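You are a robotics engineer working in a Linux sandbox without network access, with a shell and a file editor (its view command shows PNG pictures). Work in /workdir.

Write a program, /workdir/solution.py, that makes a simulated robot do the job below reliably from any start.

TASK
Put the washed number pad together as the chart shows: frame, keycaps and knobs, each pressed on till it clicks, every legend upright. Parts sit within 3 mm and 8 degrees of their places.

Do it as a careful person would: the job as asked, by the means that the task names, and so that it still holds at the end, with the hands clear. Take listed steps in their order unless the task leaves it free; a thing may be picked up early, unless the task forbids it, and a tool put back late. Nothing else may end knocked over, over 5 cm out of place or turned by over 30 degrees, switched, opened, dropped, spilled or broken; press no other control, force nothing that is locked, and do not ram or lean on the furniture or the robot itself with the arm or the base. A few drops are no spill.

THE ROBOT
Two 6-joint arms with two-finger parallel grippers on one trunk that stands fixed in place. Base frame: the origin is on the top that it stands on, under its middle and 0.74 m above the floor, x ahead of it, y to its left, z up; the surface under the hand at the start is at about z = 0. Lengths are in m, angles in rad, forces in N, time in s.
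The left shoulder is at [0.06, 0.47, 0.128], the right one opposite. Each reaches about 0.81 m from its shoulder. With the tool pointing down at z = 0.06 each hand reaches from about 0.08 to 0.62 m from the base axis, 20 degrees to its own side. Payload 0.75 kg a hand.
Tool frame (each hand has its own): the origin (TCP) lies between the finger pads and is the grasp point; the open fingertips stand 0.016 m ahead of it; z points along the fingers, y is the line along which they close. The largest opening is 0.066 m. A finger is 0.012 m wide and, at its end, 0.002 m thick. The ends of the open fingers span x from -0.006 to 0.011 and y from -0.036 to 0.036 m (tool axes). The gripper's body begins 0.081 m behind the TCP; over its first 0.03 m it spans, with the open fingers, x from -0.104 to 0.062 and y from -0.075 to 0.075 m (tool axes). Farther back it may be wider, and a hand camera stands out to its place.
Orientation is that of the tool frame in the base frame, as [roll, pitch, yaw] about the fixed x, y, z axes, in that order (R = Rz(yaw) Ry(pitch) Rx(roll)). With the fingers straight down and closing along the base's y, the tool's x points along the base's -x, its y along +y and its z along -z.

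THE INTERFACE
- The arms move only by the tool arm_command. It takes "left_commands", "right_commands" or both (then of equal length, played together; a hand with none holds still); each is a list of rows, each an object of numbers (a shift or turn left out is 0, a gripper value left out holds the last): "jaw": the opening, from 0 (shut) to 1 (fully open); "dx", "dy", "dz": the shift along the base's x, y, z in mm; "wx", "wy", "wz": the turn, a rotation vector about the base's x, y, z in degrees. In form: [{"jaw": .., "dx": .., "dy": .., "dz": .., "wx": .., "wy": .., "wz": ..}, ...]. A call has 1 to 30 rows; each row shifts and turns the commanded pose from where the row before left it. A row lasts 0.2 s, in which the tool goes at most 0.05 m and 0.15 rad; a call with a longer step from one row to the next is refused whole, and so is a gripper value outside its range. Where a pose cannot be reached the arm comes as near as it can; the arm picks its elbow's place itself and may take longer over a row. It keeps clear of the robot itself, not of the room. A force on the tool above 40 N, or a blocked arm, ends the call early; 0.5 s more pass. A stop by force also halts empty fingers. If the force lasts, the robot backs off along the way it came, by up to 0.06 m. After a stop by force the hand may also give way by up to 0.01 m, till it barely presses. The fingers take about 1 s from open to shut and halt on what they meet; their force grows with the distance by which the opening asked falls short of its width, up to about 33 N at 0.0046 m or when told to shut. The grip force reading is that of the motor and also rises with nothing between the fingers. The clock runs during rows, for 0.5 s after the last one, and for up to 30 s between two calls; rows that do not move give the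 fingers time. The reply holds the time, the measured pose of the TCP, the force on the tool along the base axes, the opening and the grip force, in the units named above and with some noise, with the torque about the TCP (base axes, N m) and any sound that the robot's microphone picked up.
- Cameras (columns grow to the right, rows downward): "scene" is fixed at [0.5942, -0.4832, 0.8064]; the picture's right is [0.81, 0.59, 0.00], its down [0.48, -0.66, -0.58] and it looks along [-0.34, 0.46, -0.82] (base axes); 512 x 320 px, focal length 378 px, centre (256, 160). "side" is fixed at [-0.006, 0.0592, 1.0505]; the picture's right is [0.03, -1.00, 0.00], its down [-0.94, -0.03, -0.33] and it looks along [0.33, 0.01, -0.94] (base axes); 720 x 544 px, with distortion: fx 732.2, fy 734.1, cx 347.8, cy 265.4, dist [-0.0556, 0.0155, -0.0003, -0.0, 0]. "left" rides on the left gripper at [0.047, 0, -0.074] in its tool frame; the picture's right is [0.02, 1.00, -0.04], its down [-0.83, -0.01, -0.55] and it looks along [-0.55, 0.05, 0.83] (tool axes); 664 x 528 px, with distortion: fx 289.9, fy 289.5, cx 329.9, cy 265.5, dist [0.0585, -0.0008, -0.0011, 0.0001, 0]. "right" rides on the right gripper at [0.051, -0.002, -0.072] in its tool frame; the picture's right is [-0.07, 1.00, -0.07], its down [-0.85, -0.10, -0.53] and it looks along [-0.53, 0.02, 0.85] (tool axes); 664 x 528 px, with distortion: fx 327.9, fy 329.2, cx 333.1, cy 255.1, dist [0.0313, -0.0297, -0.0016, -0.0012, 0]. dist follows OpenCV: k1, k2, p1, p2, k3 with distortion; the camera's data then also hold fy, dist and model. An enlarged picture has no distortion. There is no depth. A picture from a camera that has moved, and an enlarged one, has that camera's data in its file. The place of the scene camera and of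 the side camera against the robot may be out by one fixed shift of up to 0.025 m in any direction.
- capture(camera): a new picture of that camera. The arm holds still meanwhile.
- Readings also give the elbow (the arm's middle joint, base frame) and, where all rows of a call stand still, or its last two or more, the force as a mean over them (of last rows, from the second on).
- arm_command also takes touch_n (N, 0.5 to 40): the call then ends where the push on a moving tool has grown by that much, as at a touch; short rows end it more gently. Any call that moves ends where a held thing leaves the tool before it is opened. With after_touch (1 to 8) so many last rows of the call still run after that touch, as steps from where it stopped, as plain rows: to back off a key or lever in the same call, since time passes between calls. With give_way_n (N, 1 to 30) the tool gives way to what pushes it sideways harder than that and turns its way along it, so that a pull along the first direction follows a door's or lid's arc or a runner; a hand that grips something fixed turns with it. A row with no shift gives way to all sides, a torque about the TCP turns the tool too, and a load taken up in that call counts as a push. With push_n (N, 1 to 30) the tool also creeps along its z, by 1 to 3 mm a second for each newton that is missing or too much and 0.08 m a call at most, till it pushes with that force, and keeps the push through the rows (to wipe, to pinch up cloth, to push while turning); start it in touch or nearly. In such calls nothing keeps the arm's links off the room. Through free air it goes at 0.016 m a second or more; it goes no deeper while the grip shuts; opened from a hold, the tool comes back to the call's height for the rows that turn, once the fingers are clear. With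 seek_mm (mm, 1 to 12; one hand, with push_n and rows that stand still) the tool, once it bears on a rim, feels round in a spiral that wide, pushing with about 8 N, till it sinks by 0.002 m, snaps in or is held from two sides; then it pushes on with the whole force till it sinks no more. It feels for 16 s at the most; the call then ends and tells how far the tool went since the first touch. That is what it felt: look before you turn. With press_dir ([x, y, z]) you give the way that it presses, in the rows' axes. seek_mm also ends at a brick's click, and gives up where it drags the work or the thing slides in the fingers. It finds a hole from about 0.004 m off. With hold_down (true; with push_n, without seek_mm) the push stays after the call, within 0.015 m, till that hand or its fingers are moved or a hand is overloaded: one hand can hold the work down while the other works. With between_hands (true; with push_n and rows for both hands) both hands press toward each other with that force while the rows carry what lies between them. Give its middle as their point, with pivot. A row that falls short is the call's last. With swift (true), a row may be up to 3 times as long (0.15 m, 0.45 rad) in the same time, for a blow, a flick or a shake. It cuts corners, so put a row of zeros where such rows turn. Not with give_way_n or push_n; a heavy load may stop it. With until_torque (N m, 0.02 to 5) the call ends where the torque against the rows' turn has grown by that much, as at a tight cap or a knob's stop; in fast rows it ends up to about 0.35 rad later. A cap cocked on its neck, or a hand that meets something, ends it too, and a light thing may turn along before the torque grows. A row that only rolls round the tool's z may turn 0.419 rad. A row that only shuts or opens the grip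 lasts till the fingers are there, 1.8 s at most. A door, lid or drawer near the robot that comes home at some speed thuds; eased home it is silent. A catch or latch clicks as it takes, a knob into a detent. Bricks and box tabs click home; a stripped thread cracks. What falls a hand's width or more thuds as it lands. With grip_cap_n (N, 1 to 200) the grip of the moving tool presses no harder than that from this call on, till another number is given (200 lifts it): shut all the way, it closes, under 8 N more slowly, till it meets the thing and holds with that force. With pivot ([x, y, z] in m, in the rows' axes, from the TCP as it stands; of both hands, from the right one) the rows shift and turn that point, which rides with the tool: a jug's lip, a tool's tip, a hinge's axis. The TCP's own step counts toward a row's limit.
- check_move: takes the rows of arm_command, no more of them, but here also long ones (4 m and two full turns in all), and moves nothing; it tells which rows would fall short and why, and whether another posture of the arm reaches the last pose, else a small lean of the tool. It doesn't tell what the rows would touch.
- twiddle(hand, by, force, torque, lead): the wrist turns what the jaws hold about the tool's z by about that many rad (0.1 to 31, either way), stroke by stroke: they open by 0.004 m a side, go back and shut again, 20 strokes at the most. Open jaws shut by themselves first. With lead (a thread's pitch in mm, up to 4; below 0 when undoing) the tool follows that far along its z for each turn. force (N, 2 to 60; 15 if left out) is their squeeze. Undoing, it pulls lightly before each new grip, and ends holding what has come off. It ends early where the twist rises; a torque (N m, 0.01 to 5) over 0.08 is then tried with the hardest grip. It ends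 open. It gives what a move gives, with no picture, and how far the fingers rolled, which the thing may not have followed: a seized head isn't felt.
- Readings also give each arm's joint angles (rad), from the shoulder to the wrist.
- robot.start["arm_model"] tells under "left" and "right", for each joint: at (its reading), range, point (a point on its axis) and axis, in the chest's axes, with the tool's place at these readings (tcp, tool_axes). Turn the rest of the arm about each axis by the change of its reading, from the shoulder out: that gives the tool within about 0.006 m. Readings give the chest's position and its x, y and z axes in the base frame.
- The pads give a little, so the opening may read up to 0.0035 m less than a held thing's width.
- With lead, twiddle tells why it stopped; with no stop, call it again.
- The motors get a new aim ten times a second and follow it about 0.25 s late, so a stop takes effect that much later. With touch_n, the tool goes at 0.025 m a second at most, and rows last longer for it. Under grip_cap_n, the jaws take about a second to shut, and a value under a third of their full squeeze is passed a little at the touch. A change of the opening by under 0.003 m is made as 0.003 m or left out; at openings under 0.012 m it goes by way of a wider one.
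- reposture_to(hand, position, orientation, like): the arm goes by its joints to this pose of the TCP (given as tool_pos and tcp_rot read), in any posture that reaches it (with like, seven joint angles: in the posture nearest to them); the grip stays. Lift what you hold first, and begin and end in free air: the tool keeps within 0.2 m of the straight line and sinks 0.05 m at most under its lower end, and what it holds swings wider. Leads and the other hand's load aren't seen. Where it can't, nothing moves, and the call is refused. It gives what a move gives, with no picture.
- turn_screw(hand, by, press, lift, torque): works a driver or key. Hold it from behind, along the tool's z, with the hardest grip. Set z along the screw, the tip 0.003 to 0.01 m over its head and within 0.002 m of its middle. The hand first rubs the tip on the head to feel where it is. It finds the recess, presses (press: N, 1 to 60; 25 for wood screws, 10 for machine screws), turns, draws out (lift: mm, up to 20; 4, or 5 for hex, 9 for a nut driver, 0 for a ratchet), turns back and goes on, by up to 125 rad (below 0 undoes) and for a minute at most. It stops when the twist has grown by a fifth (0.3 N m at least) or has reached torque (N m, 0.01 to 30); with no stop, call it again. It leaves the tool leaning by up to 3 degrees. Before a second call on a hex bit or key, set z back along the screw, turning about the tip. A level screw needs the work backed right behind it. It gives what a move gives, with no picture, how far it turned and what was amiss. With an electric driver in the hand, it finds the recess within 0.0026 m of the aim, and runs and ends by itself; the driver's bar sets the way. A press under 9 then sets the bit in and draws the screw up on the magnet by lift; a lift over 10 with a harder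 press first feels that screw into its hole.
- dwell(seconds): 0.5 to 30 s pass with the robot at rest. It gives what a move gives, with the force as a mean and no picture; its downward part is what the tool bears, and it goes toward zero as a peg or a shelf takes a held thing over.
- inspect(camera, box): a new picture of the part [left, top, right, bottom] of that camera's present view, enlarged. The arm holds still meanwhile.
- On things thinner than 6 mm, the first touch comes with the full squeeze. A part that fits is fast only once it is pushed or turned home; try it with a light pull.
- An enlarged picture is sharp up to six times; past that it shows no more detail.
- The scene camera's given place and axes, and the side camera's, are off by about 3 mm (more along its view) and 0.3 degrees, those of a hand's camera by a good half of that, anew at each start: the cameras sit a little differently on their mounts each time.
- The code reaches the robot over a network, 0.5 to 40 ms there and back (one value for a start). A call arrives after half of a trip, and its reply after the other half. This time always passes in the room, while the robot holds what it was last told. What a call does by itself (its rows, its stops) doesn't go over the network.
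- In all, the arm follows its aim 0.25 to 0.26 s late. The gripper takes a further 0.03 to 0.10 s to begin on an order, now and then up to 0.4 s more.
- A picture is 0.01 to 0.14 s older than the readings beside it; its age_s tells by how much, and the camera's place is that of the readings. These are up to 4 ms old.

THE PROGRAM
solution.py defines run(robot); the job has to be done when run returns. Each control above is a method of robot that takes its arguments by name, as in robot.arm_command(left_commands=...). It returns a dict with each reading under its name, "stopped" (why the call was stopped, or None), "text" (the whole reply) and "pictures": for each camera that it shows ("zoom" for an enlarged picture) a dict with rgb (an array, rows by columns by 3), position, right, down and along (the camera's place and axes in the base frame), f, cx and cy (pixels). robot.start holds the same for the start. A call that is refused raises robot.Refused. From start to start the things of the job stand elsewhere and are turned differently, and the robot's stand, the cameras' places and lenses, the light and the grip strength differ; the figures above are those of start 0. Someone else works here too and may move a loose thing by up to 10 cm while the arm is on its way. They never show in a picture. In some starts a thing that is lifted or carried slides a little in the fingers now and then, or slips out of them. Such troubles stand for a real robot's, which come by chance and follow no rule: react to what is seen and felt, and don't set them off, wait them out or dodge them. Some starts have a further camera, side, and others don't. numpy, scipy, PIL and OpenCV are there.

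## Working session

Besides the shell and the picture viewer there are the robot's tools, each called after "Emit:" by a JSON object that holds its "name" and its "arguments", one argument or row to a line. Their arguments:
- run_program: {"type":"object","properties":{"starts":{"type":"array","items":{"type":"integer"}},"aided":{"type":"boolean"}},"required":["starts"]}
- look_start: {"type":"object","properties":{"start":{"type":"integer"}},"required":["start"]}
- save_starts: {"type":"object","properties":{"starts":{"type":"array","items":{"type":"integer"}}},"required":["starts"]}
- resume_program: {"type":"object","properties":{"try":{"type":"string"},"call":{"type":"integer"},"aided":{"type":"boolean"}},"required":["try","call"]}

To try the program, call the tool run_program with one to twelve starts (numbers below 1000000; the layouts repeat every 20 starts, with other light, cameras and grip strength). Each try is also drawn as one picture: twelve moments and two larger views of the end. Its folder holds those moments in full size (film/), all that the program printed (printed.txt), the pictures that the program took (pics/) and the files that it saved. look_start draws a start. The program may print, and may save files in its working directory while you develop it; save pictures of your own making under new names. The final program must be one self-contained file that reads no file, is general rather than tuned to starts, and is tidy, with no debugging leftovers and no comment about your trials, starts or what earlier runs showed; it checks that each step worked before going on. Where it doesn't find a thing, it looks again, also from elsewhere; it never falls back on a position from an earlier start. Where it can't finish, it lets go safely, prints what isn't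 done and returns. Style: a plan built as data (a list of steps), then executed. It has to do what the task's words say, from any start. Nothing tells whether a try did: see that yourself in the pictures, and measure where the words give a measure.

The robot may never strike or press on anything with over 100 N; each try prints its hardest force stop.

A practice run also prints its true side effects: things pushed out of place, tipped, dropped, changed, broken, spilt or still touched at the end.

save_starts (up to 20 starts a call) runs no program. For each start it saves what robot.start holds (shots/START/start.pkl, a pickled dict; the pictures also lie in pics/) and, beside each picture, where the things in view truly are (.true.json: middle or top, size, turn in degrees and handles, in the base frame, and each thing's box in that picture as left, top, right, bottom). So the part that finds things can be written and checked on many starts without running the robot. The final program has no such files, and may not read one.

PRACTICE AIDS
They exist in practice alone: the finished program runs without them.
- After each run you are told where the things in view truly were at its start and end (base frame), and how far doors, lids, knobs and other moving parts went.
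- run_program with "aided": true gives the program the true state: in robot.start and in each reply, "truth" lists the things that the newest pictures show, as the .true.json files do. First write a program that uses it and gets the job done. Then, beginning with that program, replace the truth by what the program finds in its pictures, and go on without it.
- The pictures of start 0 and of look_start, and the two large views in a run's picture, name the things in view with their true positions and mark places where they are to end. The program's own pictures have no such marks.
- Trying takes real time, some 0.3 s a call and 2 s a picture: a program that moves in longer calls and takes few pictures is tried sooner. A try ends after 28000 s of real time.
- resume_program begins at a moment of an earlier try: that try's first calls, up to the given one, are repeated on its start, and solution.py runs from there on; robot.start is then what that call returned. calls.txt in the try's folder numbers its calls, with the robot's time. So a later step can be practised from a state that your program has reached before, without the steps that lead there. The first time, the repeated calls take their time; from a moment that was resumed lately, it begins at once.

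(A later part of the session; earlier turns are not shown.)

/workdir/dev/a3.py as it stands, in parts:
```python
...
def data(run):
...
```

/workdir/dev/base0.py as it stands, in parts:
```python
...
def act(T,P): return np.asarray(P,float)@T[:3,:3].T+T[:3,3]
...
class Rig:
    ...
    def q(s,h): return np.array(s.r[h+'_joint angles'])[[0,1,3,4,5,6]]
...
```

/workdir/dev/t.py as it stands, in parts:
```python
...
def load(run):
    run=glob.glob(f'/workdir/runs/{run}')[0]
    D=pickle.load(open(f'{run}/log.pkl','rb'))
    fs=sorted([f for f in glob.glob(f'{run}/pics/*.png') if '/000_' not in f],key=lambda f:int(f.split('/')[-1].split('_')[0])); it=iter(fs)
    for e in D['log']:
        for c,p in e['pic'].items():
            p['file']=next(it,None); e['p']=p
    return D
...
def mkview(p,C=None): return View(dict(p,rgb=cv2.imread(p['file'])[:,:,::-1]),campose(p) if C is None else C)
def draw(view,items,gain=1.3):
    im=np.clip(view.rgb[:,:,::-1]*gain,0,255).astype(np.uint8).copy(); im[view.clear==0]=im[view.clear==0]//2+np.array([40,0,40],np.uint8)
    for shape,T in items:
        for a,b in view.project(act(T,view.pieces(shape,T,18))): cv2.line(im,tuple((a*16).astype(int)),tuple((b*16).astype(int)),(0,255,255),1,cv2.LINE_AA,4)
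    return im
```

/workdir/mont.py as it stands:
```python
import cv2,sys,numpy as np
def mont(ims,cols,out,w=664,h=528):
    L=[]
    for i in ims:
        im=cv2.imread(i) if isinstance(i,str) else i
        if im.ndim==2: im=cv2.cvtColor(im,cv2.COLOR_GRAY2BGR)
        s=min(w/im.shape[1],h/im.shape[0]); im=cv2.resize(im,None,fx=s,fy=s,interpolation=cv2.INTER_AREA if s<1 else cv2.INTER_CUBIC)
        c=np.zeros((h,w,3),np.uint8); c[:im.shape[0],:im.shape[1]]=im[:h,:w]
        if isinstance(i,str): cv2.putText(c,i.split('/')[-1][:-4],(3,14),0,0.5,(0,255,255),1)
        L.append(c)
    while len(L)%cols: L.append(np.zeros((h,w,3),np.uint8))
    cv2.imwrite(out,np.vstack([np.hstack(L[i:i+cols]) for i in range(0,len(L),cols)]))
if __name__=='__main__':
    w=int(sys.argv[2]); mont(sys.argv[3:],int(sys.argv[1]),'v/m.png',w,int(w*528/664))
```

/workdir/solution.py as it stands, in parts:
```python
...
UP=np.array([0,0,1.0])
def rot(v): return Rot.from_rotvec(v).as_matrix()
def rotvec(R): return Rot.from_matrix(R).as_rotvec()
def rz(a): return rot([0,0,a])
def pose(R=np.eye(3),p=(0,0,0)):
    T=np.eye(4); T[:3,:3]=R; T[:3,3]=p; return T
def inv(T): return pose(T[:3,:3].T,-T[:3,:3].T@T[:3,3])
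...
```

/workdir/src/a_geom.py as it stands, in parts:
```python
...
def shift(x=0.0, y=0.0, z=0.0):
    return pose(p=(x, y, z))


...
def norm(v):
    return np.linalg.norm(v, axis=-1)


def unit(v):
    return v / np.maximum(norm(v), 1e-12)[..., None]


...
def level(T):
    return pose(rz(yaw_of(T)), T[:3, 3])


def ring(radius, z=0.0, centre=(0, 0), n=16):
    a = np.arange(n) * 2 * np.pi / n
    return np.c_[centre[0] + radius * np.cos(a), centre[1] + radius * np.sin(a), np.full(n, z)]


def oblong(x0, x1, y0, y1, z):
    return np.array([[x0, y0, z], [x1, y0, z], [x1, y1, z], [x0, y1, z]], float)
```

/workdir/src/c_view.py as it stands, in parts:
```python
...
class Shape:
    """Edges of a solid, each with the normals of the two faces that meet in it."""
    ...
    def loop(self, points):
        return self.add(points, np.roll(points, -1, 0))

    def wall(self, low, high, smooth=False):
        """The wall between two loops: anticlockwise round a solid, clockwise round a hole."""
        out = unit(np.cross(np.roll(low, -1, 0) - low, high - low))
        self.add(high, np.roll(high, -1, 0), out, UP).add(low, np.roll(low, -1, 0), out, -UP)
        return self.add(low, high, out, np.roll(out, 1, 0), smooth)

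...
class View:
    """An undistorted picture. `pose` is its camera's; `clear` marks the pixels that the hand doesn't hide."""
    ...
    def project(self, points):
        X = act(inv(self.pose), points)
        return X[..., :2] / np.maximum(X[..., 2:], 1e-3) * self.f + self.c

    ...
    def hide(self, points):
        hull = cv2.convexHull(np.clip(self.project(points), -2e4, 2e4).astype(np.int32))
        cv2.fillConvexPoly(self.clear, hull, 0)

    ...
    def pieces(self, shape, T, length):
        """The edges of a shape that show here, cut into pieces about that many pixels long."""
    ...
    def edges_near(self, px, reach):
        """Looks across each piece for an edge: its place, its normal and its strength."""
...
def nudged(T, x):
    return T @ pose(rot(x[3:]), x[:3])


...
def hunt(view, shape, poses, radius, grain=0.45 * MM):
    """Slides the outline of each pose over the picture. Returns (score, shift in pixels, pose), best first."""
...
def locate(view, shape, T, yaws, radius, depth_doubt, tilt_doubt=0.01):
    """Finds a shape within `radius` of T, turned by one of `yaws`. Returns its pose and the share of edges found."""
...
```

```bash
cd /workdir && grep -A6 -E "^(yaw|roll|x \[0.2|z \[0, 0, -0.5|y \[0, 0.2, 0\] \[0, 0, 0\] 1 \{\}|y \[0, 1, 0\] \[0, 0, 0\] 1)" runs/005_start0/printed.txt; tail -3 runs/005_start0/calls.txt | cut -c1-400
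```

```text
y [0, 0.2, 0] [0, 0, 0] 1 {}
   x -1.8 -1.8 -1.8 -1.8 -1.8 -1.8 -1.8 -1.8 -1.8 -1.9 -1.9 -1.9 -1.9 -1.9 -1.9 -1.9 -2.0 -2.1 -2.1 -2.1 -2.1 -2.1 -2.1 -2.1 -2.1
   y 4.3 4.4 4.4 4.4 4.4 4.4 4.4 4.4 4.4 5.6 5.6 5.6 6.1 6.1 6.1 6.1 6.6 6.6 7.1 7.8 7.9 7.9 7.9 7.9 7.9
   z 4.6 4.6 4.6 4.6 4.6 4.6 3.6 3.6 3.6 3.4 3.4 3.4 3.4 3.4 3.4 3.4 3.2 2.8 2.8 3.0 3.0 3.0 3.0 3.0 3.0
   R 0.78 0.78 0.78 0.78 0.78 0.78 0.78 0.78 0.78 0.78 0.78 0.78 0.78 0.78 0.78 0.78 0.78 0.78 0.78 0.78 0.78 0.78 0.78 0.78 0.78
   P -0.23 -0.23 -0.23 -0.23 -0.23 -0.23 0.00 0.00 0.00 0.00 0.00 0.00 0.00 0.00 0.00 0.00 0.00 0.00 0.00 0.00 0.00 0.00 0.00 0.00 0.00
   Y 0.21 0.21 0.21 0.21 0.21 0.21 0.21 0.21 0.21 0.21 0.21 0.21 0.21 0.21 0.21 0.21 0.21 0.21 0.21 0.21 0.21 0.21 0.21 0.21 0.21
--
y [0, 1, 0] [0, 0, 0] 1 {}
   x -2.1 -2.3 -2.3 -2.2 -2.2 -2.4 -2.3 -2.0 -1.9 -1.9 -2.3 -2.1 -2.3 -2.3 -2.6
   y 8.3 9.9 11.0 11.8 12.6 13.8 15.2 15.8 17.1 17.5 18.0 19.5 21.0 22.0 22.9
   z 2.6 2.6 2.5 2.5 2.4 2.4 2.4 2.4 2.4 2.4 2.1 2.3 2.2 2.4 2.2
   R 0.78 0.78 0.78 0.78 0.78 0.78 0.78 0.78 0.78 0.78 0.78 0.78 0.78 0.78 0.78
   P 0.00 0.00 0.00 0.00 0.00 0.00 0.06 0.00 -0.11 -0.11 -0.11 -0.11 0.00 0.00 0.00
   Y 0.21 0.21 0.32 0.32 0.32 0.32 0.21 0.21 0.21 0.21 0.21 0.21 0.21 0.21 0.21
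--
x [0.2, 0, 0] [0, 0, 0] 1 {}
   x 1.6 1.6 1.6 1.6 1.6 1.6 1.9 2.4 2.4 2.4 3.1 3.1 3.1 3.1 3.8 3.8 4.4 4.4 4.4 4.4 4.9 4.9 4.9 5.4 5.4
   y 73.4 73.4 73.4 73.4 73.4 73.4 73.4 73.6 73.6 73.6 73.5 73.5 73.5 73.5 73.8 73.8 73.7 73.7 73.7 73.7 74.1 74.1 74.1 73.9 73.9
   z 1.8 1.8 1.8 1.8 1.8 1.8 1.3 1.8 1.8 1.8 1.8 1.8 1.8 1.8 1.9 1.9 1.1 1.1 1.1 1.1 1.1 1.1 1.1 0.1 0.1
   R 0.72 0.72 0.72 0.72 0.72 0.72 0.72 0.72 0.72 0.72 0.72 0.72 0.72 0.72 0.72 0.72 0.66 0.66 0.66 0.66 0.66 0.66 0.66 0.66 0.66
   P 0.17 0.17 0.17 0.17 0.17 0.17 0.17 0.12 0.12 0.12 0.23 0.23 0.23 0.23 0.23 0.23 0.29 0.29 0.29 0.29 0.17 0.17 0.17 0.29 0.29
   Y 0.20 0.20 0.20 0.20 0.20 0.20 0.20 0.21 0.21 0.21 0.20 0.20 0.20 0.20 0.20 0.20 0.20 0.20 0.20 0.20 0.20 0.20 0.20 0.20 0.20
--
z [0, 0, -0.5] [0, 0, 0] 1 {}
   x 20.8 20.8 20.8 20.8 20.8 20.5 20.5 20.8 21.0 21.2 21.8 21.8 22.5 22.5 22.7 23.2 23.2 22.9 22.9 22.9 22.7 22.7 23.6 22.9 22.8
   y 74.8 74.8 74.8 74.7 74.7 74.9 74.9 74.9 74.9 75.0 74.9 74.9 75.0 75.0 75.1 75.2 75.2 75.0 75.1 75.1 74.5 74.5 74.5 74.5 74.4
   z -0.2 -0.2 -0.2 -0.6 -0.6 -1.2 -1.2 -1.5 -2.2 -2.4 -3.6 -3.6 -3.2 -3.2 -3.2 -3.7 -3.7 -4.7 -5.4 -5.4 -6.6 -7.1 -7.4 -8.5 -9.3
   R 0.66 0.66 0.66 0.66 0.66 0.66 0.66 0.66 0.66 0.66 0.66 0.66 0.78 0.78 0.78 0.84 0.84 0.84 0.84 0.84 0.84 0.84 0.84 0.84 0.84
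   P 0.29 0.29 0.29 0.29 0.29 0.29 0.29 0.29 0.29 0.29 0.17 0.17 0.00 0.00 -0.06 -0.17 -0.17 -0.11 -0.11 -0.11 0.00 0.12 -0.17 -0.11 -0.11
   Y 0.20 0.20 0.20 0.20 0.20 0.20 0.20 0.20 0.20 0.20 0.20 0.20 0.21 0.21 0.21 0.21 0.21 0.21 0.21 0.21 0.21 0.21 0.21 0.21 0.21
yaw [0, 0, 0] [0, 0, 0.1] 1 {}
   x 22.8 22.7 22.7 22.6 22.6 23.1 23.0 23.0 23.0 21.8 22.2 22.3 22.3 22.3 22.4 22.4 22.4 22.1 22.7 22.7 22.7 22.8 21.8 21.8 21.8
   y 74.4 74.4 74.4 74.4 74.4 74.4 74.4 74.4 74.4 74.5 74.9 74.9 74.9 74.9 74.6 74.6 74.6 74.5 74.6 74.6 74.6 74.3 74.3 74.3 74.3
   z -9.3 -9.3 -9.4 -10.0 -10.1 -10.4 -11.1 -11.1 -11.1 -10.9 -11.0 -11.0 -11.0 -11.0 -11.0 -11.0 -11.0 -11.0 -11.0 -11.0 -11.0 -10.9 -11.0 -11.0 -11.0
   R 0.84 0.84 0.84 0.84 0.84 0.84 0.84 0.84 0.84 0.78 0.89 0.89 0.89 0.89 0.78 0.78 0.78 0.78 0.78 0.78 0.78 0.78 0.89 0.89 0.89
   P -0.11 -0.11 -0.11 0.00 0.00 -0.17 -0.17 -0.17 -0.17 0.18 0.01 0.01 0.01 0.01 0.01 0.01 0.01 0.12 -0.10 -0.10 -0.10 -0.10 0.25 0.25 0.25
   Y 0.21 0.21 0.21 0.21 0.21 0.49 0.61 0.61 0.61 1.06 1.12 1.12 1.12 1.12 1.41 1.41 1.41 1.41 1.93 1.93 1.93 1.93 2.38 2.38 2.38
roll [0, 0, 0] [0.1, 0, 0] 1 {}
   x 21.3 21.3 21.3 21.5 21.3 21.2 21.3 21.5 21.5 21.5 21.5 21.6 22.6 22.6 22.6 22.6 22.6 22.6 22.7 22.7 22.1 22.1 22.1 21.8 21.6
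   y 73.9 73.9 73.9 73.9 74.7 74.7 74.7 75.2 75.2 75.2 75.2 75.2 75.4 75.4 75.4 75.4 75.4 75.4 74.9 75.0 74.0 73.9 73.8 73.8 73.7
   z -11.7 -11.7 -11.7 -11.7 -11.8 -11.8 -11.8 -11.8 -11.8 -11.8 -11.8 -11.8 -12.0 -12.0 -12.0 -12.0 -12.0 -12.0 -12.0 -12.0 -12.4 -12.4 -12.3 -12.3 -12.3
   R 0.83 0.83 0.83 0.77 1.06 1.06 1.06 1.69 1.69 1.69 1.69 1.69 2.21 2.33 2.33 2.33 2.33 2.33 2.61 2.61 2.61 2.61 2.89 2.89 2.89
   P 0.30 0.30 0.30 0.30 0.37 0.37 0.37 0.32 0.32 0.32 0.32 0.32 0.05 0.05 0.05 0.05 0.05 0.05 0.17 0.17 0.17 0.17 0.30 0.30 0.35
   Y 2.50 2.50 2.50 2.38 2.49 2.49 2.49 2.49 2.49 2.49 2.49 2.49 2.50 2.50 2.50 2.50 2.50 2.50 2.61 2.61 2.61 2.61 2.61 2.61 2.60
285 234.9 s arm_command
286 235.6 s arm_command
287 236.3 s arm_command
```

```bash
cd /workdir/dev && cat >> t.py <<'E'
def measure(data,fn,p,free,reaches=(5,3,2,2),tilt=0.05):
    """data: list of [views,T]; bundle-adjusts shape parameters (mm)."""
    p=dict(p)
    for reach in reaches:
        S=fn(**p); dS=[(fn(**dict(p,**{k:p[k]+1e-3})).ends-S.ends)/1e-3 for k in free]; H=np.eye(len(free))*1e-2; g=np.zeros(len(free)); allr=[]
        for d in data:
            d[1],sh=fit(d[0],S,d[1],np.array([.005,.005,.005,tilt,tilt,.1]),(reach,)); T=d[1]; Js=[];rs=[];ws=[]
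            for v in d[0]:
                cut=v.pieces(S,T,18)
                if not len(cut): continue
                P=cut.mean(1); A=S.ends[:,0]; Dd=S.ends[:,1]-A
                u=np.clip(((P[:,None]-A)*Dd).sum(2)/(Dd**2).sum(1),0,1); i=norm(A+u[...,None]*Dd-P[:,None]).argmin(1); u=u[np.arange(len(P)),i][:,None]
                at,n,st=v.edges_near(v.project(act(T,cut)),reach); f=lambda T,P:((v.project(act(T,P))-at)*n).sum(1); r=f(T,P)
                Js.append(np.array([(f(nudged(T,e),P)-r)/1e-6 for e in np.eye(6)*1e-6]+[(f(T,P+1e-2*(q[i,0]*(1-u)+q[i,1]*u))-r)/1e-2 for q in dS]).T); rs.append(r); ws.append(np.minimum(st/.4,1)**2/(1+(r/(.4*reach))**2))
            if not Js: continue
            J=np.vstack(Js); r=np.concatenate(rs); w=np.concatenate(ws); A=J.T*w@J; b=J.T*w@r; A[:6,:6]+=np.diag(1/np.array([.05,.05,.05,tilt,tilt,.1])**2)
            X=np.linalg.solve(A[:6,:6],A[:6,6:]); H+=A[6:,6:]-A[6:,:6]@X; g+=b[6:]-X.T@b[:6]; allr.append(r)
        for k,x in zip(free,-np.linalg.solve(H,g)): p[k]+=x
    print({k:round(float(p[k]),2) for k in free},np.median(abs(np.concatenate(allr))).round(2))
    return p
E
cat > b6.py <<'E'
from t import *
U=19.05
KXY=np.array([[(c-1.5)*U,(2-r)*U,0] for c,r in [(0,0),(1,0),(2,0),(3,0),(0,1),(1,1),(2,1),(3,1.5),(0,2),(1,2),(2,2),(0,3),(1,3),(2,3),(3,3.5),(.5,4),(2,4)]])
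def pad(px,py,cx,c0,c1,cz,d,sx,sy,sz,hx,hz):
    S=Shape().loop(oblong(-px,px,-py,py,0)*MM).wall(oblong(-cx,cx,c0,c1,-d)*MM,oblong(-cx,cx,c0,c1,cz)*MM)
    for k in KXY: S.loop((k+oblong(-sx,sx,-sy,sy,sz))*MM).wall((k+oblong(-hx,hx,-hx,hx,0))*MM,(k+oblong(-5.5,5.5,-5.5,5.5,hz))*MM)
    return S
p=dict(px=38.9,py=48.42,cx=48.1,c0=-56.6,c1=80.6,cz=0,d=20,sx=3.25,sy=2.85,sz=6,hx=7,hz=6); data=[]
for run in ('003_start2','003_start18'):
    D=load(run); E={e['n']:e for e in D['log']}
    for n,T,k,sd in pickle.load(open(f'/workdir/v/{run}_p1.pkl','rb')):
        if E[n]['tag']=='pad' and k>8 and len(data)<(16 if run=='003_start2' else 32):
            T=T@shift(z=.018); T[:3,3]*=.9953; data.append([[mkview(E[n]['p'],np.eye(4))],T])
for i in range(3): p=measure(data,pad,p,list(p))
data.sort(key=lambda d:-d[0][0].f/norm(d[1][:3,3]))
mont([draw(d[0][0],[(pad(**p),d[1])][:k],1.8) for d in data[:2] for k in (0,1)],2,'/workdir/v/m.png',996,792)
E
python3 b6.py
```

```text
{'px': 38.89, 'py': 48.38, 'cx': 48.6, 'c0': -57.21, 'c1': 80.78, 'cz': -1.06, 'd': 21.22, 'sx': 3.32, 'sy': 2.82, 'sz': 6.02, 'hx': 7.09, 'hz': 5.98} 0.24
{'px': 38.89, 'py': 48.38, 'cx': 48.61, 'c0': -57.23, 'c1': 80.79, 'cz': -1.1, 'd': 21.34, 'sx': 3.32, 'sy': 2.82, 'sz': 6.02, 'hx': 7.09, 'hz': 5.97} 0.24
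{'px': 38.89, 'py': 48.38, 'cx': 48.6, 'c0': -57.23, 'c1': 80.78, 'cz': -1.1, 'd': 21.35, 'sx': 3.32, 'sy': 2.82, 'sz': 6.02, 'hx': 7.09, 'hz': 5.97} 0.24
```

View /workdir/v/m.png

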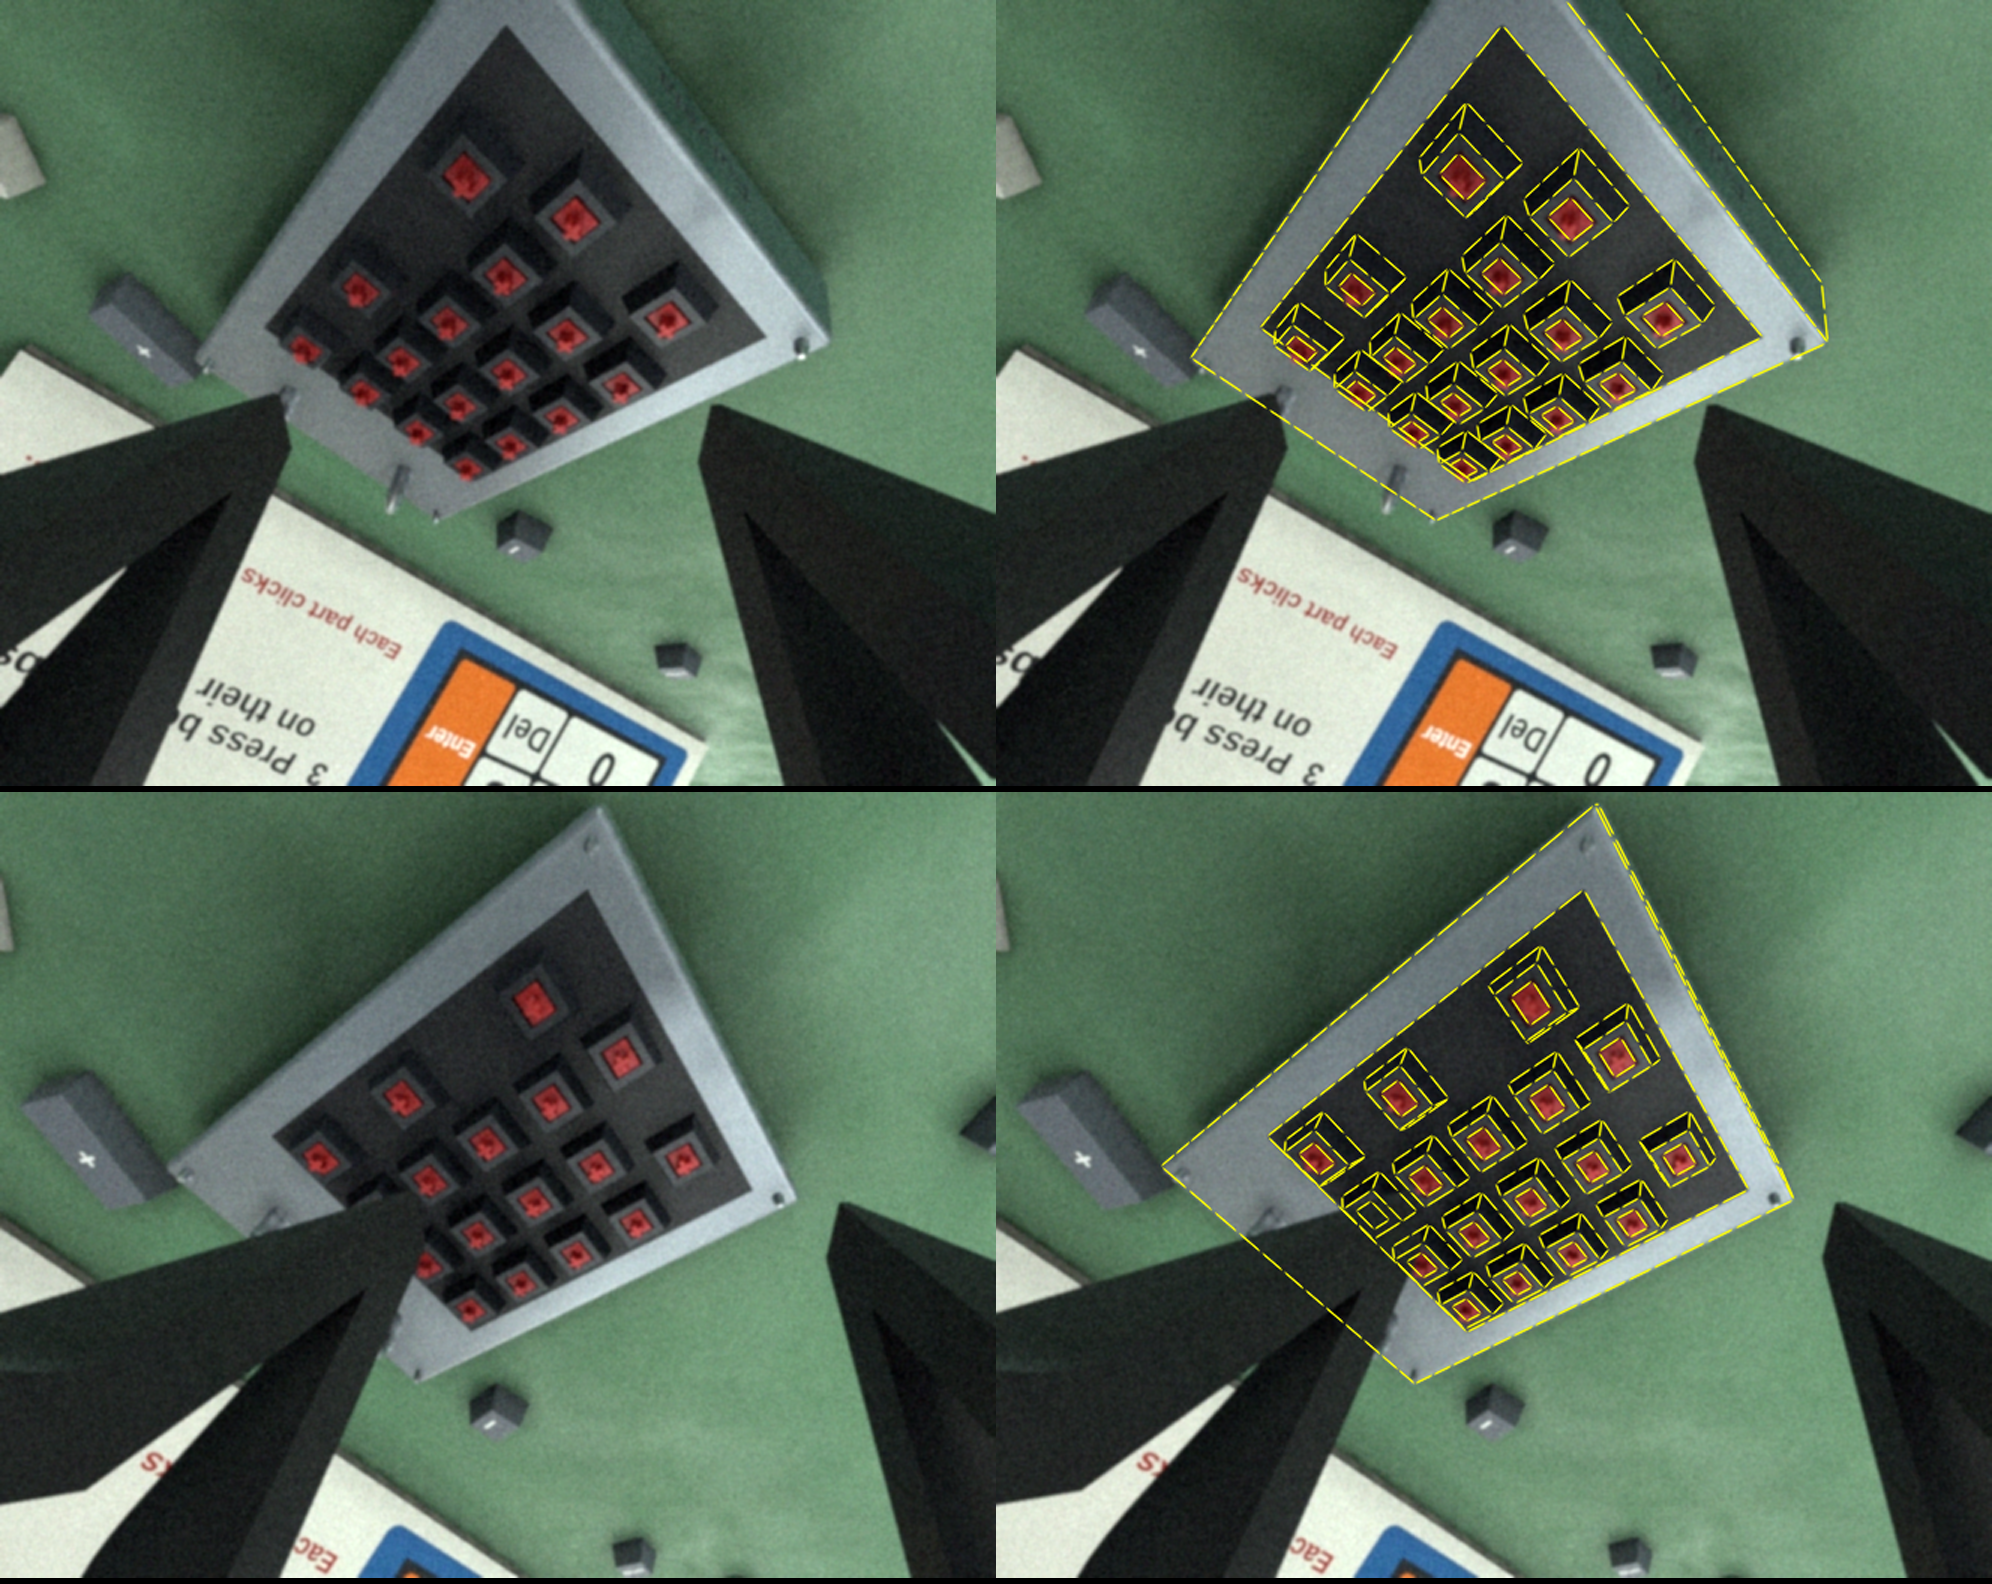

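```bash
cd /workdir/src && cat > b_kit.py <<'E'
# ---------------------------------------------------------------- the parts and the hand

PITCH = 19.05
KEYS = {"Num": (0, 0), "/": (1, 0), "x": (2, 0), "-": (3, 0),
        "7": (0, 1), "8": (1, 1), "9": (2, 1), "+": (3, 1.5),
        "4": (0, 2), "5": (1, 2), "6": (2, 2),
        "1": (0, 3), "2": (1, 3), "3": (2, 3), "Enter": (3, 3.5),
        "0": (0.5, 4), "Del": (2, 4)}
TIP = np.array([2.5, 0, 16]) * MM


def key_centre(key):
    column, row = KEYS[key]
    return np.array([(column - 1.5) * PITCH, (2 - row) * PITCH, 0])


class Kit:
    """The parts' shapes. Their measures are given for a key pitch of 19.05; `unit` is one of these in metres."""

    def __init__(self, unit):
        self.unit = unit

    def cap_loops(self, key):
        x, y = (PITCH * (place % 1) for place in KEYS[key])
        return [oblong(-a - x, a + x, -a - y, a + y, z) * self.unit for a, z in ((9, 0), (7.05, 12))]

    def cap(self, key):
        return Shape().wall(*self.cap_loops(key))

    def pad(self, keys=KEYS):
        shape = Shape().loop(oblong(-38.9, 38.9, -48.4, 48.4, 0) * self.unit)
        shape.loop(oblong(-48.6, 48.6, -57.2, 80.8, -1.1) * self.unit)
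        for key in keys:
            shape.loop((key_centre(key) + oblong(-3.3, 3.3, -2.8, 2.8, 6)) * self.unit)
        return shape


def fingertips(gap):
    """The edges of the fingertips that the hand's camera sees against the room, in the tool frame."""
    near, far, outer = np.array([[9.3, -0.15, 16], [-1.1, -0.15, 16], [9.3, 1.45, 16]]) * MM + [0, gap / 2, 0]
    back = np.array([[-2.7, 0.85, -12], [2.7, 4.5, -12]]) * MM
    shape = Shape()
    for side in ([1, 1, 1], [1, -1, 1]):
        shape.add(np.array([near, far, near, outer]) * side,
                  np.array([far, far + back[0], outer, outer + back[1]]) * side, -UP, -UP)
    return shape


def finger_hulls(gap):
    points = np.array([[10, -0.7, 16], [-1.8, -0.7, 16], [10, 2, 16], [22, 21, -34], [27, 60, -45],
                       [-23, 3, -69], [0, 60, -69]]) * MM + [0, gap / 2, 0]
    return points, points * [1, -1, 1]


def hold(point, yaw, lean=0.0):
    """The tool pose with the fingertips at a point, pointing down, leaning about the line along which they close."""
    return pose(rz(yaw) @ rot([0, np.pi + lean, 0]), point) @ shift(*-TIP)


E
cat > d_arm.py <<'E'
# ---------------------------------------------------------------- an arm

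class Trouble(Exception):
    """A step didn't go as it should."""


class Arm:
    """An arm with its gripper and camera. Its poses are true ones: `offsets` corrects the joints' readings.

    Friction lets each joint trail its aim by anything from `low` to `high`; the aims make up for that.
    """

    FRICTION = np.array([0.17, 0.95, 0.42, 0.2, 0.32, 0.2]) * DEG

    def __init__(self, robot, name):
        self.robot, self.name, self.reading = robot, name, robot.start
        model, joints = robot.start["arm_model"][name], [0, 1, 3, 4, 5, 6]
        shoulder, elbow, wrist = np.array(model["point"])[[1, 3, 5]]
        self.shoulder = shoulder + robot.start["chest position"]
        self.links = norm(np.diff([shoulder, elbow, wrist, model["tcp"]], axis=0))
        bend = np.arccos(unit(elbow - shoulder)[2]) - model["at"][1]
        self.limits = np.array(model["range"])[joints] + np.array([[0, bend, -bend, 0, 0, 0]]).T
        self.optics = robot.start["pictures"][name]
        axes = Rotation.from_matrix(np.transpose([self.optics[axis] for axis in ("right", "down", "along")]))
        self.lens = inv(self.read_pose()) @ pose(axes.as_matrix(), self.optics["position"])
        self.offsets = np.zeros(6)
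        self.sag = np.array([0, -0.5, 0.3, 0, -0.8, 0]) * DEG
        self.start_afresh()

    def start_afresh(self):
        self.aim = self.read_pose()
        self.low, self.high = -self.FRICTION, self.FRICTION.copy()

    def read(self, what):
        return np.array(self.reading[f"{self.name}_{what}"])

    def read_pose(self):
        return pose(Rotation.from_euler("xyz", self.read("tcp_rot")).as_matrix(), self.read("tool_pos"))

    def joints(self):
        return self.ik(self.read_pose()) + self.offsets

    def tool(self):
        return self.fk(self.joints())

    def gap(self):
        return float(self.read("finger_gap"))

    def elbow_and_wrist(self, q):
        pitches = np.array([q[1], q[1] + q[2]])
        links = np.c_[np.sin(pitches), [0, 0], np.cos(pitches)] * self.links[:2, None]
        return self.shoulder + np.cumsum(links, 0) @ rz(q[0]).T

    def fk(self, q):
        R = rz(q[0]) @ rot([0, q[1] + q[2], 0]) @ rz(q[3]) @ rot([0, q[4], 0]) @ rz(q[5])
        return pose(R, self.elbow_and_wrist(q)[1] + self.links[2] * R[:, 2])

    def ik(self, T):
        upper, fore, hand = self.links
        wrist = T[:3, 3] - hand * T[:3, 2] - self.shoulder
        heading = np.arctan2(wrist[1], wrist[0])
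        elbow = np.arccos(np.clip((wrist @ wrist - upper ** 2 - fore ** 2) / (2 * upper * fore), -1, 1))
        lift = np.arctan2(norm(wrist[:2]), wrist[2]) - np.arctan2(fore * np.sin(elbow), upper + fore * np.cos(elbow))
        M = (rz(heading) @ rot([0, lift + elbow, 0])).T @ T[:3, :3]
        return np.array([heading, lift, elbow, np.arctan2(M[1, 2], M[0, 2]), np.arccos(np.clip(M[2, 2], -1, 1)),
                         np.arctan2(M[2, 1], -M[2, 0])])

    def reaches(self, q):
        inside = np.all(q > self.limits[:, 0] + 0.15) and np.all(q < self.limits[:, 1] - 0.15)
        return inside and q[2] > 0.33 and q[4] > 0.3

    def rows(self, aims):
        """The rows that lead through these aims, and the aim that they end at."""
        rows, at = [], self.aim
        for aim in aims:
            step = np.r_[(aim - at)[:3, 3] / MM, rotvec(aim[:3, :3] @ at[:3, :3].T) / DEG]
            count = int(max(norm(step[:3]) / 48, norm(step[3:]) / 8.4)) + 1
            step = np.round(step / count, 1)
            rows += [dict(zip(("dx", "dy", "dz", "wx", "wy", "wz"), step.tolist())) for _ in range(count)]
            at = pose(rot(step[3:] * DEG * count) @ at[:3, :3], at[:3, 3] + step[:3] * MM * count)
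        return rows, at

    def send(self, aims, gap=None, **options):
        rows, self.aim = self.rows(aims)
        if gap is not None:
            rows[0]["jaw"] = float(np.clip(gap / 0.066, 0, 1))
        for first in range(0, len(rows), 30):
            self.reading = self.robot.arm_command(**{self.name + "_commands": rows[first:first + 30]}, **options)
            if self.reading["stopped"] or "out of reach" in self.reading["text"]:
                self.start_afresh()
                raise Trouble(f"the {self.name} arm stopped: {self.reading['stopped'] or 'out of reach'}")

    def follow(self, path, gap=None, least=0.05 * DEG, extra=0.0):
        """Goes through joint angles, first taking up the slack of each joint that has to move."""
        before = at = self.joints()
        aim = self.ik(self.aim) + self.offsets
        aims, way = [], np.zeros(6)
        for q in path:
            moves = abs(q - at) > least
            way = np.where(moves, np.sign(q - at), way)
            lead = np.where(way > 0, self.high + extra, self.low - extra)
            if not aims:
                aims.append(np.where(moves, at + lead, aim))
            at, aim = np.where(moves, q, at), np.where(moves, q + lead, aim)
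            aims.append(aim)
        # The arm ignores a very short last row, so ease the shoulder's aim within its slack before that.
        aims[-2] = aims[-2] - np.eye(6)[1] * 0.4 * DEG * np.sign(aim - at - (self.low + self.high) / 2)
        self.send([self.fk(q - self.offsets) for q in aims], gap)
        moved = self.joints() - before
        lag = self.ik(self.aim) + self.offsets - self.joints()
        rose, fell = (way > 0) & (moved > 0.06 * DEG), (way < 0) & (moved < -0.06 * DEG)
        if abs(moved).max() > 15 * DEG:
            middle = np.where(way != 0, lag - way * self.FRICTION, (self.low + self.high) / 2)
            self.low, self.high = middle - self.FRICTION, middle + self.FRICTION
        rose, fell = rose | (lag > self.high), fell | (lag < self.low)
        self.low, self.high = (
            np.where(fell, lag, np.where(rose, np.clip(self.low, lag - 3 * self.FRICTION, lag - self.FRICTION), self.low)),
            np.where(rose, lag, np.where(fell, np.clip(self.high, lag + self.FRICTION, lag + 3 * self.FRICTION), self.high)))
        return moved

    def line(self, T, gap=None, step=12 * MM):
        start = self.tool()
        way, turn = (T - start)[:3, 3], rotvec(T[:3, :3] @ start[:3, :3].T)
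        count = int(max(norm(way) / step, norm(turn) / (5 * DEG))) + 2
        shares = np.sin(np.arange(1, count + 1) / count * np.pi / 2)
        self.follow([self.ik(pose(rot(turn * u) @ start[:3, :3], start[:3, 3] + way * u)) for u in shares], gap)

    def arc(self, stations):
        """Joint angles from station to station, a row apart."""
        path = []
        for a, b in zip(stations, stations[1:]):
            probe = [self.fk(q) for q in np.linspace(a, b, 7)]
            count = int(6 * max(max(norm((B - A)[:3, 3]) / 0.04, norm(rotvec(B[:3, :3] @ A[:3, :3].T)) / 0.135)
                                for A, B in zip(probe, probe[1:]))) + 1
            path += list(np.linspace(a, b, count + 1)[1:])
        last = ([stations[0]] + path)[-2]
        return path[:-1] + [last + (path[-1] - last) * u for u in (0.6, 0.9, 1)]

    def off(self, T, point=TIP):
        """How far that point of the tool is from where it would be at T: sideways, in height, and in angle."""
        now = self.tool()
        way = act(T, point) - act(now, point)
        return np.array([norm(way[:2]), abs(way[2]), norm(rotvec(T[:3, :3] @ now[:3, :3].T))])

    def settle(self, T, within=(0.4 * MM, 0.7 * MM, 0.7 * DEG), tries=8):
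        goal, extra = self.ik(T), np.zeros(6)
        for _ in range(tries):
            if np.all(self.off(T) < within):
                break
            needed = abs(goal - self.joints()) > 0.05 * DEG
            moved = self.follow([goal], extra=extra)
            extra = np.where(needed & (abs(moved) < 0.03 * DEG), extra + 0.08 * self.FRICTION, 0)
        return self.off(T)

    def open_to(self, gap, **options):
        self.send([self.aim] * 3, gap, **options)

    def look(self, points=None, fingers=True):
        """A picture from the hand's camera, enlarged round these points."""
        tool, optics = self.tool(), self.optics
        size = np.array(optics["rgb"].shape[1::-1])
        corner, extent = np.zeros(2), size
        if points is not None:
            X = act(inv(tool @ self.lens), points)
            px = np.clip(X[:, :2] / np.maximum(X[:, 2:], 0.01) * optics["f"] + [optics["cx"], optics["cy"]], 0, size)
            extent = size * np.clip(max(np.ptp(px, axis=0) / size), 1 / 6, 1)
            corner = np.clip((px.max(0) + px.min(0) - extent) / 2, 0, size - extent)
        reply = self.robot.inspect(camera=self.name, box=[int(v) for v in (*corner, *(corner + extent))])
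        view = View(reply["pictures"]["zoom"], tool @ self.lens)
        for hull in finger_hulls(self.gap()) if fingers else ():
            view.hide(act(tool, hull))
        return view

    def find_fingertips(self):
        """Corrects the camera's place on the hand by where it sees the open fingertips."""
        tool, shape = self.tool(), fingertips(self.gap())
        tips = [act(tool, [4 * MM, side * self.gap() / 2, 16 * MM]) for side in (-1, 1)]
        views = [self.look([tip + 4 * MM * UP], fingers=False) for tip in tips]
        rays = [unit(view.rays(view.project(tip) + hunt(view, shape, [tool], 5 * MM, 0.15 * MM)[0][1]))
                for view, tip in zip(views, tips)]
        across = [np.eye(3) - np.outer(ray, ray) for ray in rays]
        way = np.linalg.solve(sum(across), sum(A @ (views[0].pose[:3, 3] - tip) for A, tip in zip(across, tips)))
        seen, share = fit(views, shape, shift(*way) @ tool, np.array([0.01] * 3 + [0.002] * 3), (10, 5, 3, 2))
        way = act(inv(tool) @ seen, TIP) - TIP
        if share < 0.6 or norm(way) > 10 * MM:
            return False
        self.lens = shift(*-way) @ self.lens
        return True


E
cat > ../dev/dbg.py <<'E'
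# ---- development layer
import pickle, time, traceback
class Spy:
    def __init__(s,robot):
        s._r=robot; s.start=robot.start; s.Refused=robot.Refused; s.log=[]; s.n=0; s.truth=robot.start.get('truth'); s.tag=None; s.f=open('notes.txt','w')
    def __getattr__(s,name):
        def call(**k):
            r=getattr(s._r,name)(**k); s.n+=1
            if r.get('truth'): s.truth=r['truth']
            extra=[l for l in r['text'].split('\n') if not l.startswith(('t:','left_','right_','chest','taken')) and 'joints allow' not in l and 'times;' not in l]
            if (extra or r['stopped']) and not (name=='check_move' and 'short' not in r['text']): note('  ',name,r['stopped'],extra)
            s.log.append(dict(n=s.n,name=name,tag=s.tag,args=k,read={a:b for a,b in r.items() if a not in('pictures','truth')},pic={c:{a:b for a,b in p.items() if a!='rgb'} for c,p in r.get('pictures',{}).items()}))
            return r
        return call
    def thing(s,name): return [t for t in s.truth if t['name'].startswith(name)][0]
def fmt(a):
    if isinstance(a,np.ndarray): return '['+' '.join('%.1f'%v for v in a.ravel())+']'
    return '%.2f'%a if isinstance(a,(float,np.floating)) else str(a)
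def note(*a): SPY.f.write('[%d] '%SPY.n+' '.join(map(fmt,a))+'\n'); SPY.f.flush()
def six(T): return np.r_[T[:3,3]/MM,rotvec(T[:3,:3])/DEG]
_look=Arm.look
def look(self,*a,**k):
    v=_look(self,*a,**k); v.entry=SPY.log[-1]; v.entry.update(pose=v.pose.copy(),tool=self.tool(),gap=self.gap(),fits=[]); return v
Arm.look=look
_fit=fit
def fit(views,shape,T,*a,**k):
    T,share=_fit(views,shape,T,*a,**k)
    for v in views: v.entry['fits'].append((vars(shape),T,share)); v.entry['clear']=zlib.compress(v.clear.tobytes()); v.entry['pose']=v.pose.copy()
    return T,share
_settle=Arm.settle
def settle(self,T,*a,**k):
    n=SPY.n; b=self.off(T); o=_settle(self,T,*a,**k); note('    settle',b/[MM,MM,DEG],'->',o/[MM,MM,DEG],SPY.n-n); return o
Arm.settle=settle
_run=run
def run(robot):
    global SPY
    SPY=Spy(robot); t0=time.time()
    try: _run(SPY)
    except Exception: note(traceback.format_exc()); print(traceback.format_exc()[-600:])
    note('real',time.time()-t0,'cpu',time.process_time())
    pickle.dump(dict(log=SPY.log,start={k:v for k,v in robot.start.items() if k!='pictures'}),open('log.pkl','wb'))
E
cat > ../dev/x_common.py <<'E'
NAMES={'num':'Num','divide':'/','times':'x','minus':'-','seven':'7','eight':'8','nine':'9','plus':'+','four':'4','five':'5','six':'6','one':'1','two':'2','three':'3'}
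def swing(arm,T,gap=None): arm.follow(arm.arc([arm.joints(),arm.ik(T)]),gap)
def lifted(T,h): return shift(z=h)@T
def setup(robot):
    arms=[Arm(robot,h) for h in ('left','right')]
    for a in arms:
        a.park=hold([0.3,a.shoulder[1],0.22],0); swing(a,a.park); l=a.lens.copy(); note(a.find_fingertips(),(a.lens-l)[:3,3]/MM,a.low/DEG,a.high/DEG)
    th=robot.thing('number pad'); kit=Kit(th['size'][1]/138.8)
    pad=pose(rz(th['yaw']*DEG),[*th['centre'][:2],th['foot_top_z'][0]])@shift(0,-12*kit.unit,21.3*kit.unit)
    arm=min(arms,key=lambda a:norm(a.shoulder-pad[:3,3])); d=pad[:3,3]-arm.shoulder; az=np.arctan2(d[1],d[0]); obs=[]; P=pad
    for yaw,lean,h in ((0,0,.12),(0,0,.04),(1.2,0,.06),(-1.2,0,.06),(0,-.3,.08),(2.4,0,.07)):
        T=hold(pad[:3,3]+h*UP+rz(az+yaw)@[.03,0,0],az+yaw,lean)
        if not arm.reaches(arm.ik(T)): continue
        swing(arm,T); v=arm.look(act(pad,oblong(-.06,.06,-.07,.09,0)))
        P,share=locate(v,kit.pad(),pad,np.arange(-8,9,4)*DEG,0.015,0,0.05); obs.append((arm.joints(),inv(v.pose)@P)); note('pad',share,six(inv(pad)@P))
    def res(x):
        W=pad@pose(rz(x[9]),x[6:9]); o=[]
        for q,C in obs:
            E=inv(W)@arm.fk(q+x[:6])@arm.lens@pose(C[:3,:3],C[:3,3]*(1+x[10])); o.append(np.r_[E[:3,3]/.0004,rotvec(E[:3,:3])/.003])
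        return np.r_[np.ravel(o),x[:6]/[.004,.005,.005,.02,.02,.1]]
    r=least_squares(res,np.zeros(11),loss='soft_l1'); x=r.x; arm.offsets=x[:6]; pad=pad@pose(rz(x[9]),x[6:9]); kit=Kit(kit.unit*(1+x[10]))
    note('cal',arm.name,x[:6]/DEG,x[6:9]/MM,x[9]/DEG,'s %.4f'%(kit.unit/MM),x[10]*100,r.fun.std())
    return arm,kit,pad
E
cat > ../dev/x1.py <<'E'
def run(robot):
    arm,kit,pad=setup(robot); u=kit.unit; table=pad[2,3]-21.3*u; free=list(KEYS); n=0
    for name,key in NAMES.items():
        if key=='+' or n>=5: continue
        th=robot.thing(name); part=pose(rz(th['yaw']*DEG),[*th['centre'][:2],table])
        if not 0.2<norm((part[:3,3]-arm.shoulder)[:2])<0.55 or part[0,3]>0.36 or norm(part[:2,3])<.17: continue
        slot=['5','4','6','8','2'][n]; zt=[5,7,3,5,5][n]*MM; err=np.array([[0,0],[0,0],[0,0],[1,0],[0,2]][n])*MM; n+=1
        seat=pad@shift(*(key_centre(slot)+10*UP)*u); shape=kit.cap(key)
        best=lambda P:min((P@pose(rz(k*np.pi/2)) for k in range(4)),key=lambda Q:abs(arm.ik(Q@hold([0,0,0],0))[5]))
        part,seat=best(part),best(seat); G=hold([0,0,zt],0); robot.tag='pick'; note('=====',key,slot,zt/MM,err/MM)
        swing(arm,lifted(part@G,.08),0.034); arm.line(lifted(part@G,.03))
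        v=arm.look(act(part,ring(.022,.006))); P,share=locate(v,shape,part,np.array([-7,0,7])*DEG,.012,0); note('part',share,six(inv(part)@P))
        if share<.6: arm.line(lifted(part@G,.08)); n-=1; continue
        part=level(P); arm.line(lifted(part@G,.012)); arm.line(lifted(part@G,.001)); arm.settle(part@G)
        v=arm.look(act(part,ring(.016,.006))); P,share=locate(v,shape,part,[0],.003,0); note('at grasp',share,six(inv(part)@P),six(G@inv(arm.tool())@P))
        arm.open_to(0); note('gap',arm.gap()/MM,arm.read('gripper_force'))
        def inhand(tag):
            P=arm.tool()@inv(G); v=arm.look(act(P,ring(.02,.006))); Q,share=locate(v,shape,P,[0],.003,0,0.05); note(tag,share,six(inv(P)@Q),'gap',arm.gap()/MM); return inv(Q)@arm.tool()
        inhand('closed'); arm.line(lifted(part@G,.08)); G=inhand('lifted'); robot.tag='place'
        swing(arm,lifted(seat@G,.06)); arm.line(lifted(seat@G,.03)); G=inhand('hover')
        v=arm.look(act(pad,oblong(-.045,.045,-.055,.055,0))); v.hide(act(arm.tool()@inv(G),np.vstack(kit.cap_loops(key))*1.1))
        for k in KEYS:
            if k not in free: v.hide(act(pad@shift(*(key_centre(k)+6*UP)*u),np.vstack(kit.cap_loops(k))*1.1))
        P,share=fit([v],kit.pad(free),pad,np.array([.005]*3+[.003,.003,.02])); note('pad',share,six(inv(pad)@P)); seat=P@inv(pad)@seat
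        goal=seat@shift(*err)@G; arm.line(lifted(goal,.002)); arm.settle(lifted(goal,.001),(.3*MM,1*MM,.7*DEG))
        robot.tag='press'; arm.look(act(seat,ring(.025,.003))); a0=arm.aim.copy(); f0=None
        for d in (0,2,4,6,9,12,16,20,25,30,40,50,60):
            try: arm.send([lifted(a0,-d*MM)]*3)
            except Trouble as e: note(e); break
            F=arm.read('mean force'); f0=F if f0 is None else f0; note('  d',d,six(inv(seat)@arm.tool()@inv(G)),'F',seat[:3,:3].T@(F-f0),'gap',arm.gap()/MM)
            if d in (6,): arm.look(act(seat,ring(.025,.003)))
            if 'click' in arm.reading['text'] or abs(F-f0)[2]>28: break
        inhand('pressed'); arm.send([lifted(a0,-.004)]); arm.open_to(arm.gap()+.004); note('gap',arm.gap()/MM); arm.look(act(seat,ring(.025,.003)))
        arm.line(lifted(goal,.03)); free.remove(slot); v=arm.look(act(seat,ring(.025,.003))); P,share=locate(v,shape,lifted(seat,-.004),[0],.006,0,.05); note('after',share,six(inv(seat)@P)); arm.line(lifted(goal,.06))
E
cat > ../mk.sh <<'E'
#!/bin/bash
# mk.sh extra files...
cd /workdir; cat src/[a-y]_*.py "$@" dev/dbg.py > solution.py; python3 -m py_compile solution.py
E
cd .. && bash mk.sh dev/x_common.py dev/x1.py; python3 - <<'E'
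import json,glob,numpy as np
for i in range(20):
    t=json.load(open(glob.glob(f'/workdir/shots/{i}/pics/*scene*.true.json')[0])); t=t if isinstance(t,list) else t['things']
    c=np.array(t[0]['centre']); f=np.array(t[1]['centre']); print(i,t[0]['name'],c[:2],t[0]['yaw'],np.hypot(c[0]-.06,c[1]-np.array([.47,-.47])).round(2),t[1]['name'],f[:2],t[1]['yaw'],np.hypot(f[0]-.06,f[1]-np.array([.47,-.47])).round(2))
E
```

```text
0 number pad [0.43  0.009] -7.0 [0.59 0.61] top frame [0.482 0.345] -153.0 [0.44 0.92]
1 number pad [ 0.367 -0.011] -10.0 [0.57 0.55] top frame [0.406 0.401] -14.0 [0.35 0.94]
2 number pad [0.286 0.012] -98.0 [0.51 0.53] top frame [0.316 0.204] -90.0 [0.37 0.72]
3 number pad [ 0.405 -0.133] 14.0 [0.69 0.48] top frame [0.387 0.088] -97.0 [0.5  0.65]
4 number pad [ 0.198 -0.027] 105.0 [0.52 0.46] top frame [0.289 0.126] -79.0 [0.41 0.64]
5 number pad [ 0.147 -0.284] 86.0 [0.76 0.21] top frame [0.459 0.055] 76.0 [0.58 0.66]
6 number pad [0.37  0.016] -78.0 [0.55 0.58] top frame [0.431 0.198] 125.0 [0.46 0.76]
7 number pad [ 0.345 -0.089] -100.0 [0.63 0.48] top frame [0.384 0.082] -80.0 [0.51 0.64]
8 number pad [ 0.335 -0.024] 180.0 [0.57 0.52] top frame [0.321 0.147] 131.0 [0.42 0.67]
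9 number pad [0.371 0.005] 108.0 [0.56 0.57] top frame [0.432 0.26 ] 100.0 [0.43 0.82]
10 number pad [ 0.304 -0.05 ] -92.0 [0.57 0.49] top frame [0.333 0.098] -161.0 [0.46 0.63]
11 number pad [ 0.333 -0.008] -94.0 [0.55 0.54] top frame [0.376 0.134] 44.0 [0.46 0.68]
12 number pad [ 0.146 -0.201] 104.0 [0.68 0.28] top frame [0.326 0.166] 87.0 [0.4  0.69]
13 number pad [0.265 0.095] 67.0 [0.43 0.6 ] top frame [0.397 0.302] -2.0 [0.38 0.84]
14 number pad [0.072 0.191] -68.0 [0.28 0.66] top frame [0.35  0.226] 10.0 [0.38 0.75]
15 number pad [0.323 0.046] -11.0 [0.5  0.58] top frame [0.372 0.18 ] -98.0 [0.43 0.72]
16 number pad [ 0.254 -0.015] -96.0 [0.52 0.49] top frame [0.243 0.157] 87.0 [0.36 0.65]
17 number pad [ 0.355 -0.02 ] 83.0 [0.57 0.54] top frame [0.257 0.216] -180.0 [0.32 0.71]
18 number pad [ 0.263 -0.015] -88.0 [0.53 0.5 ] top frame [0.071 0.159] 170.0 [0.31 0.63]
19 number pad [0.307 0.074] -160.0 [0.47 0.6 ] top frame [0.342 0.286] 18.0 [0.34 0.81]
```

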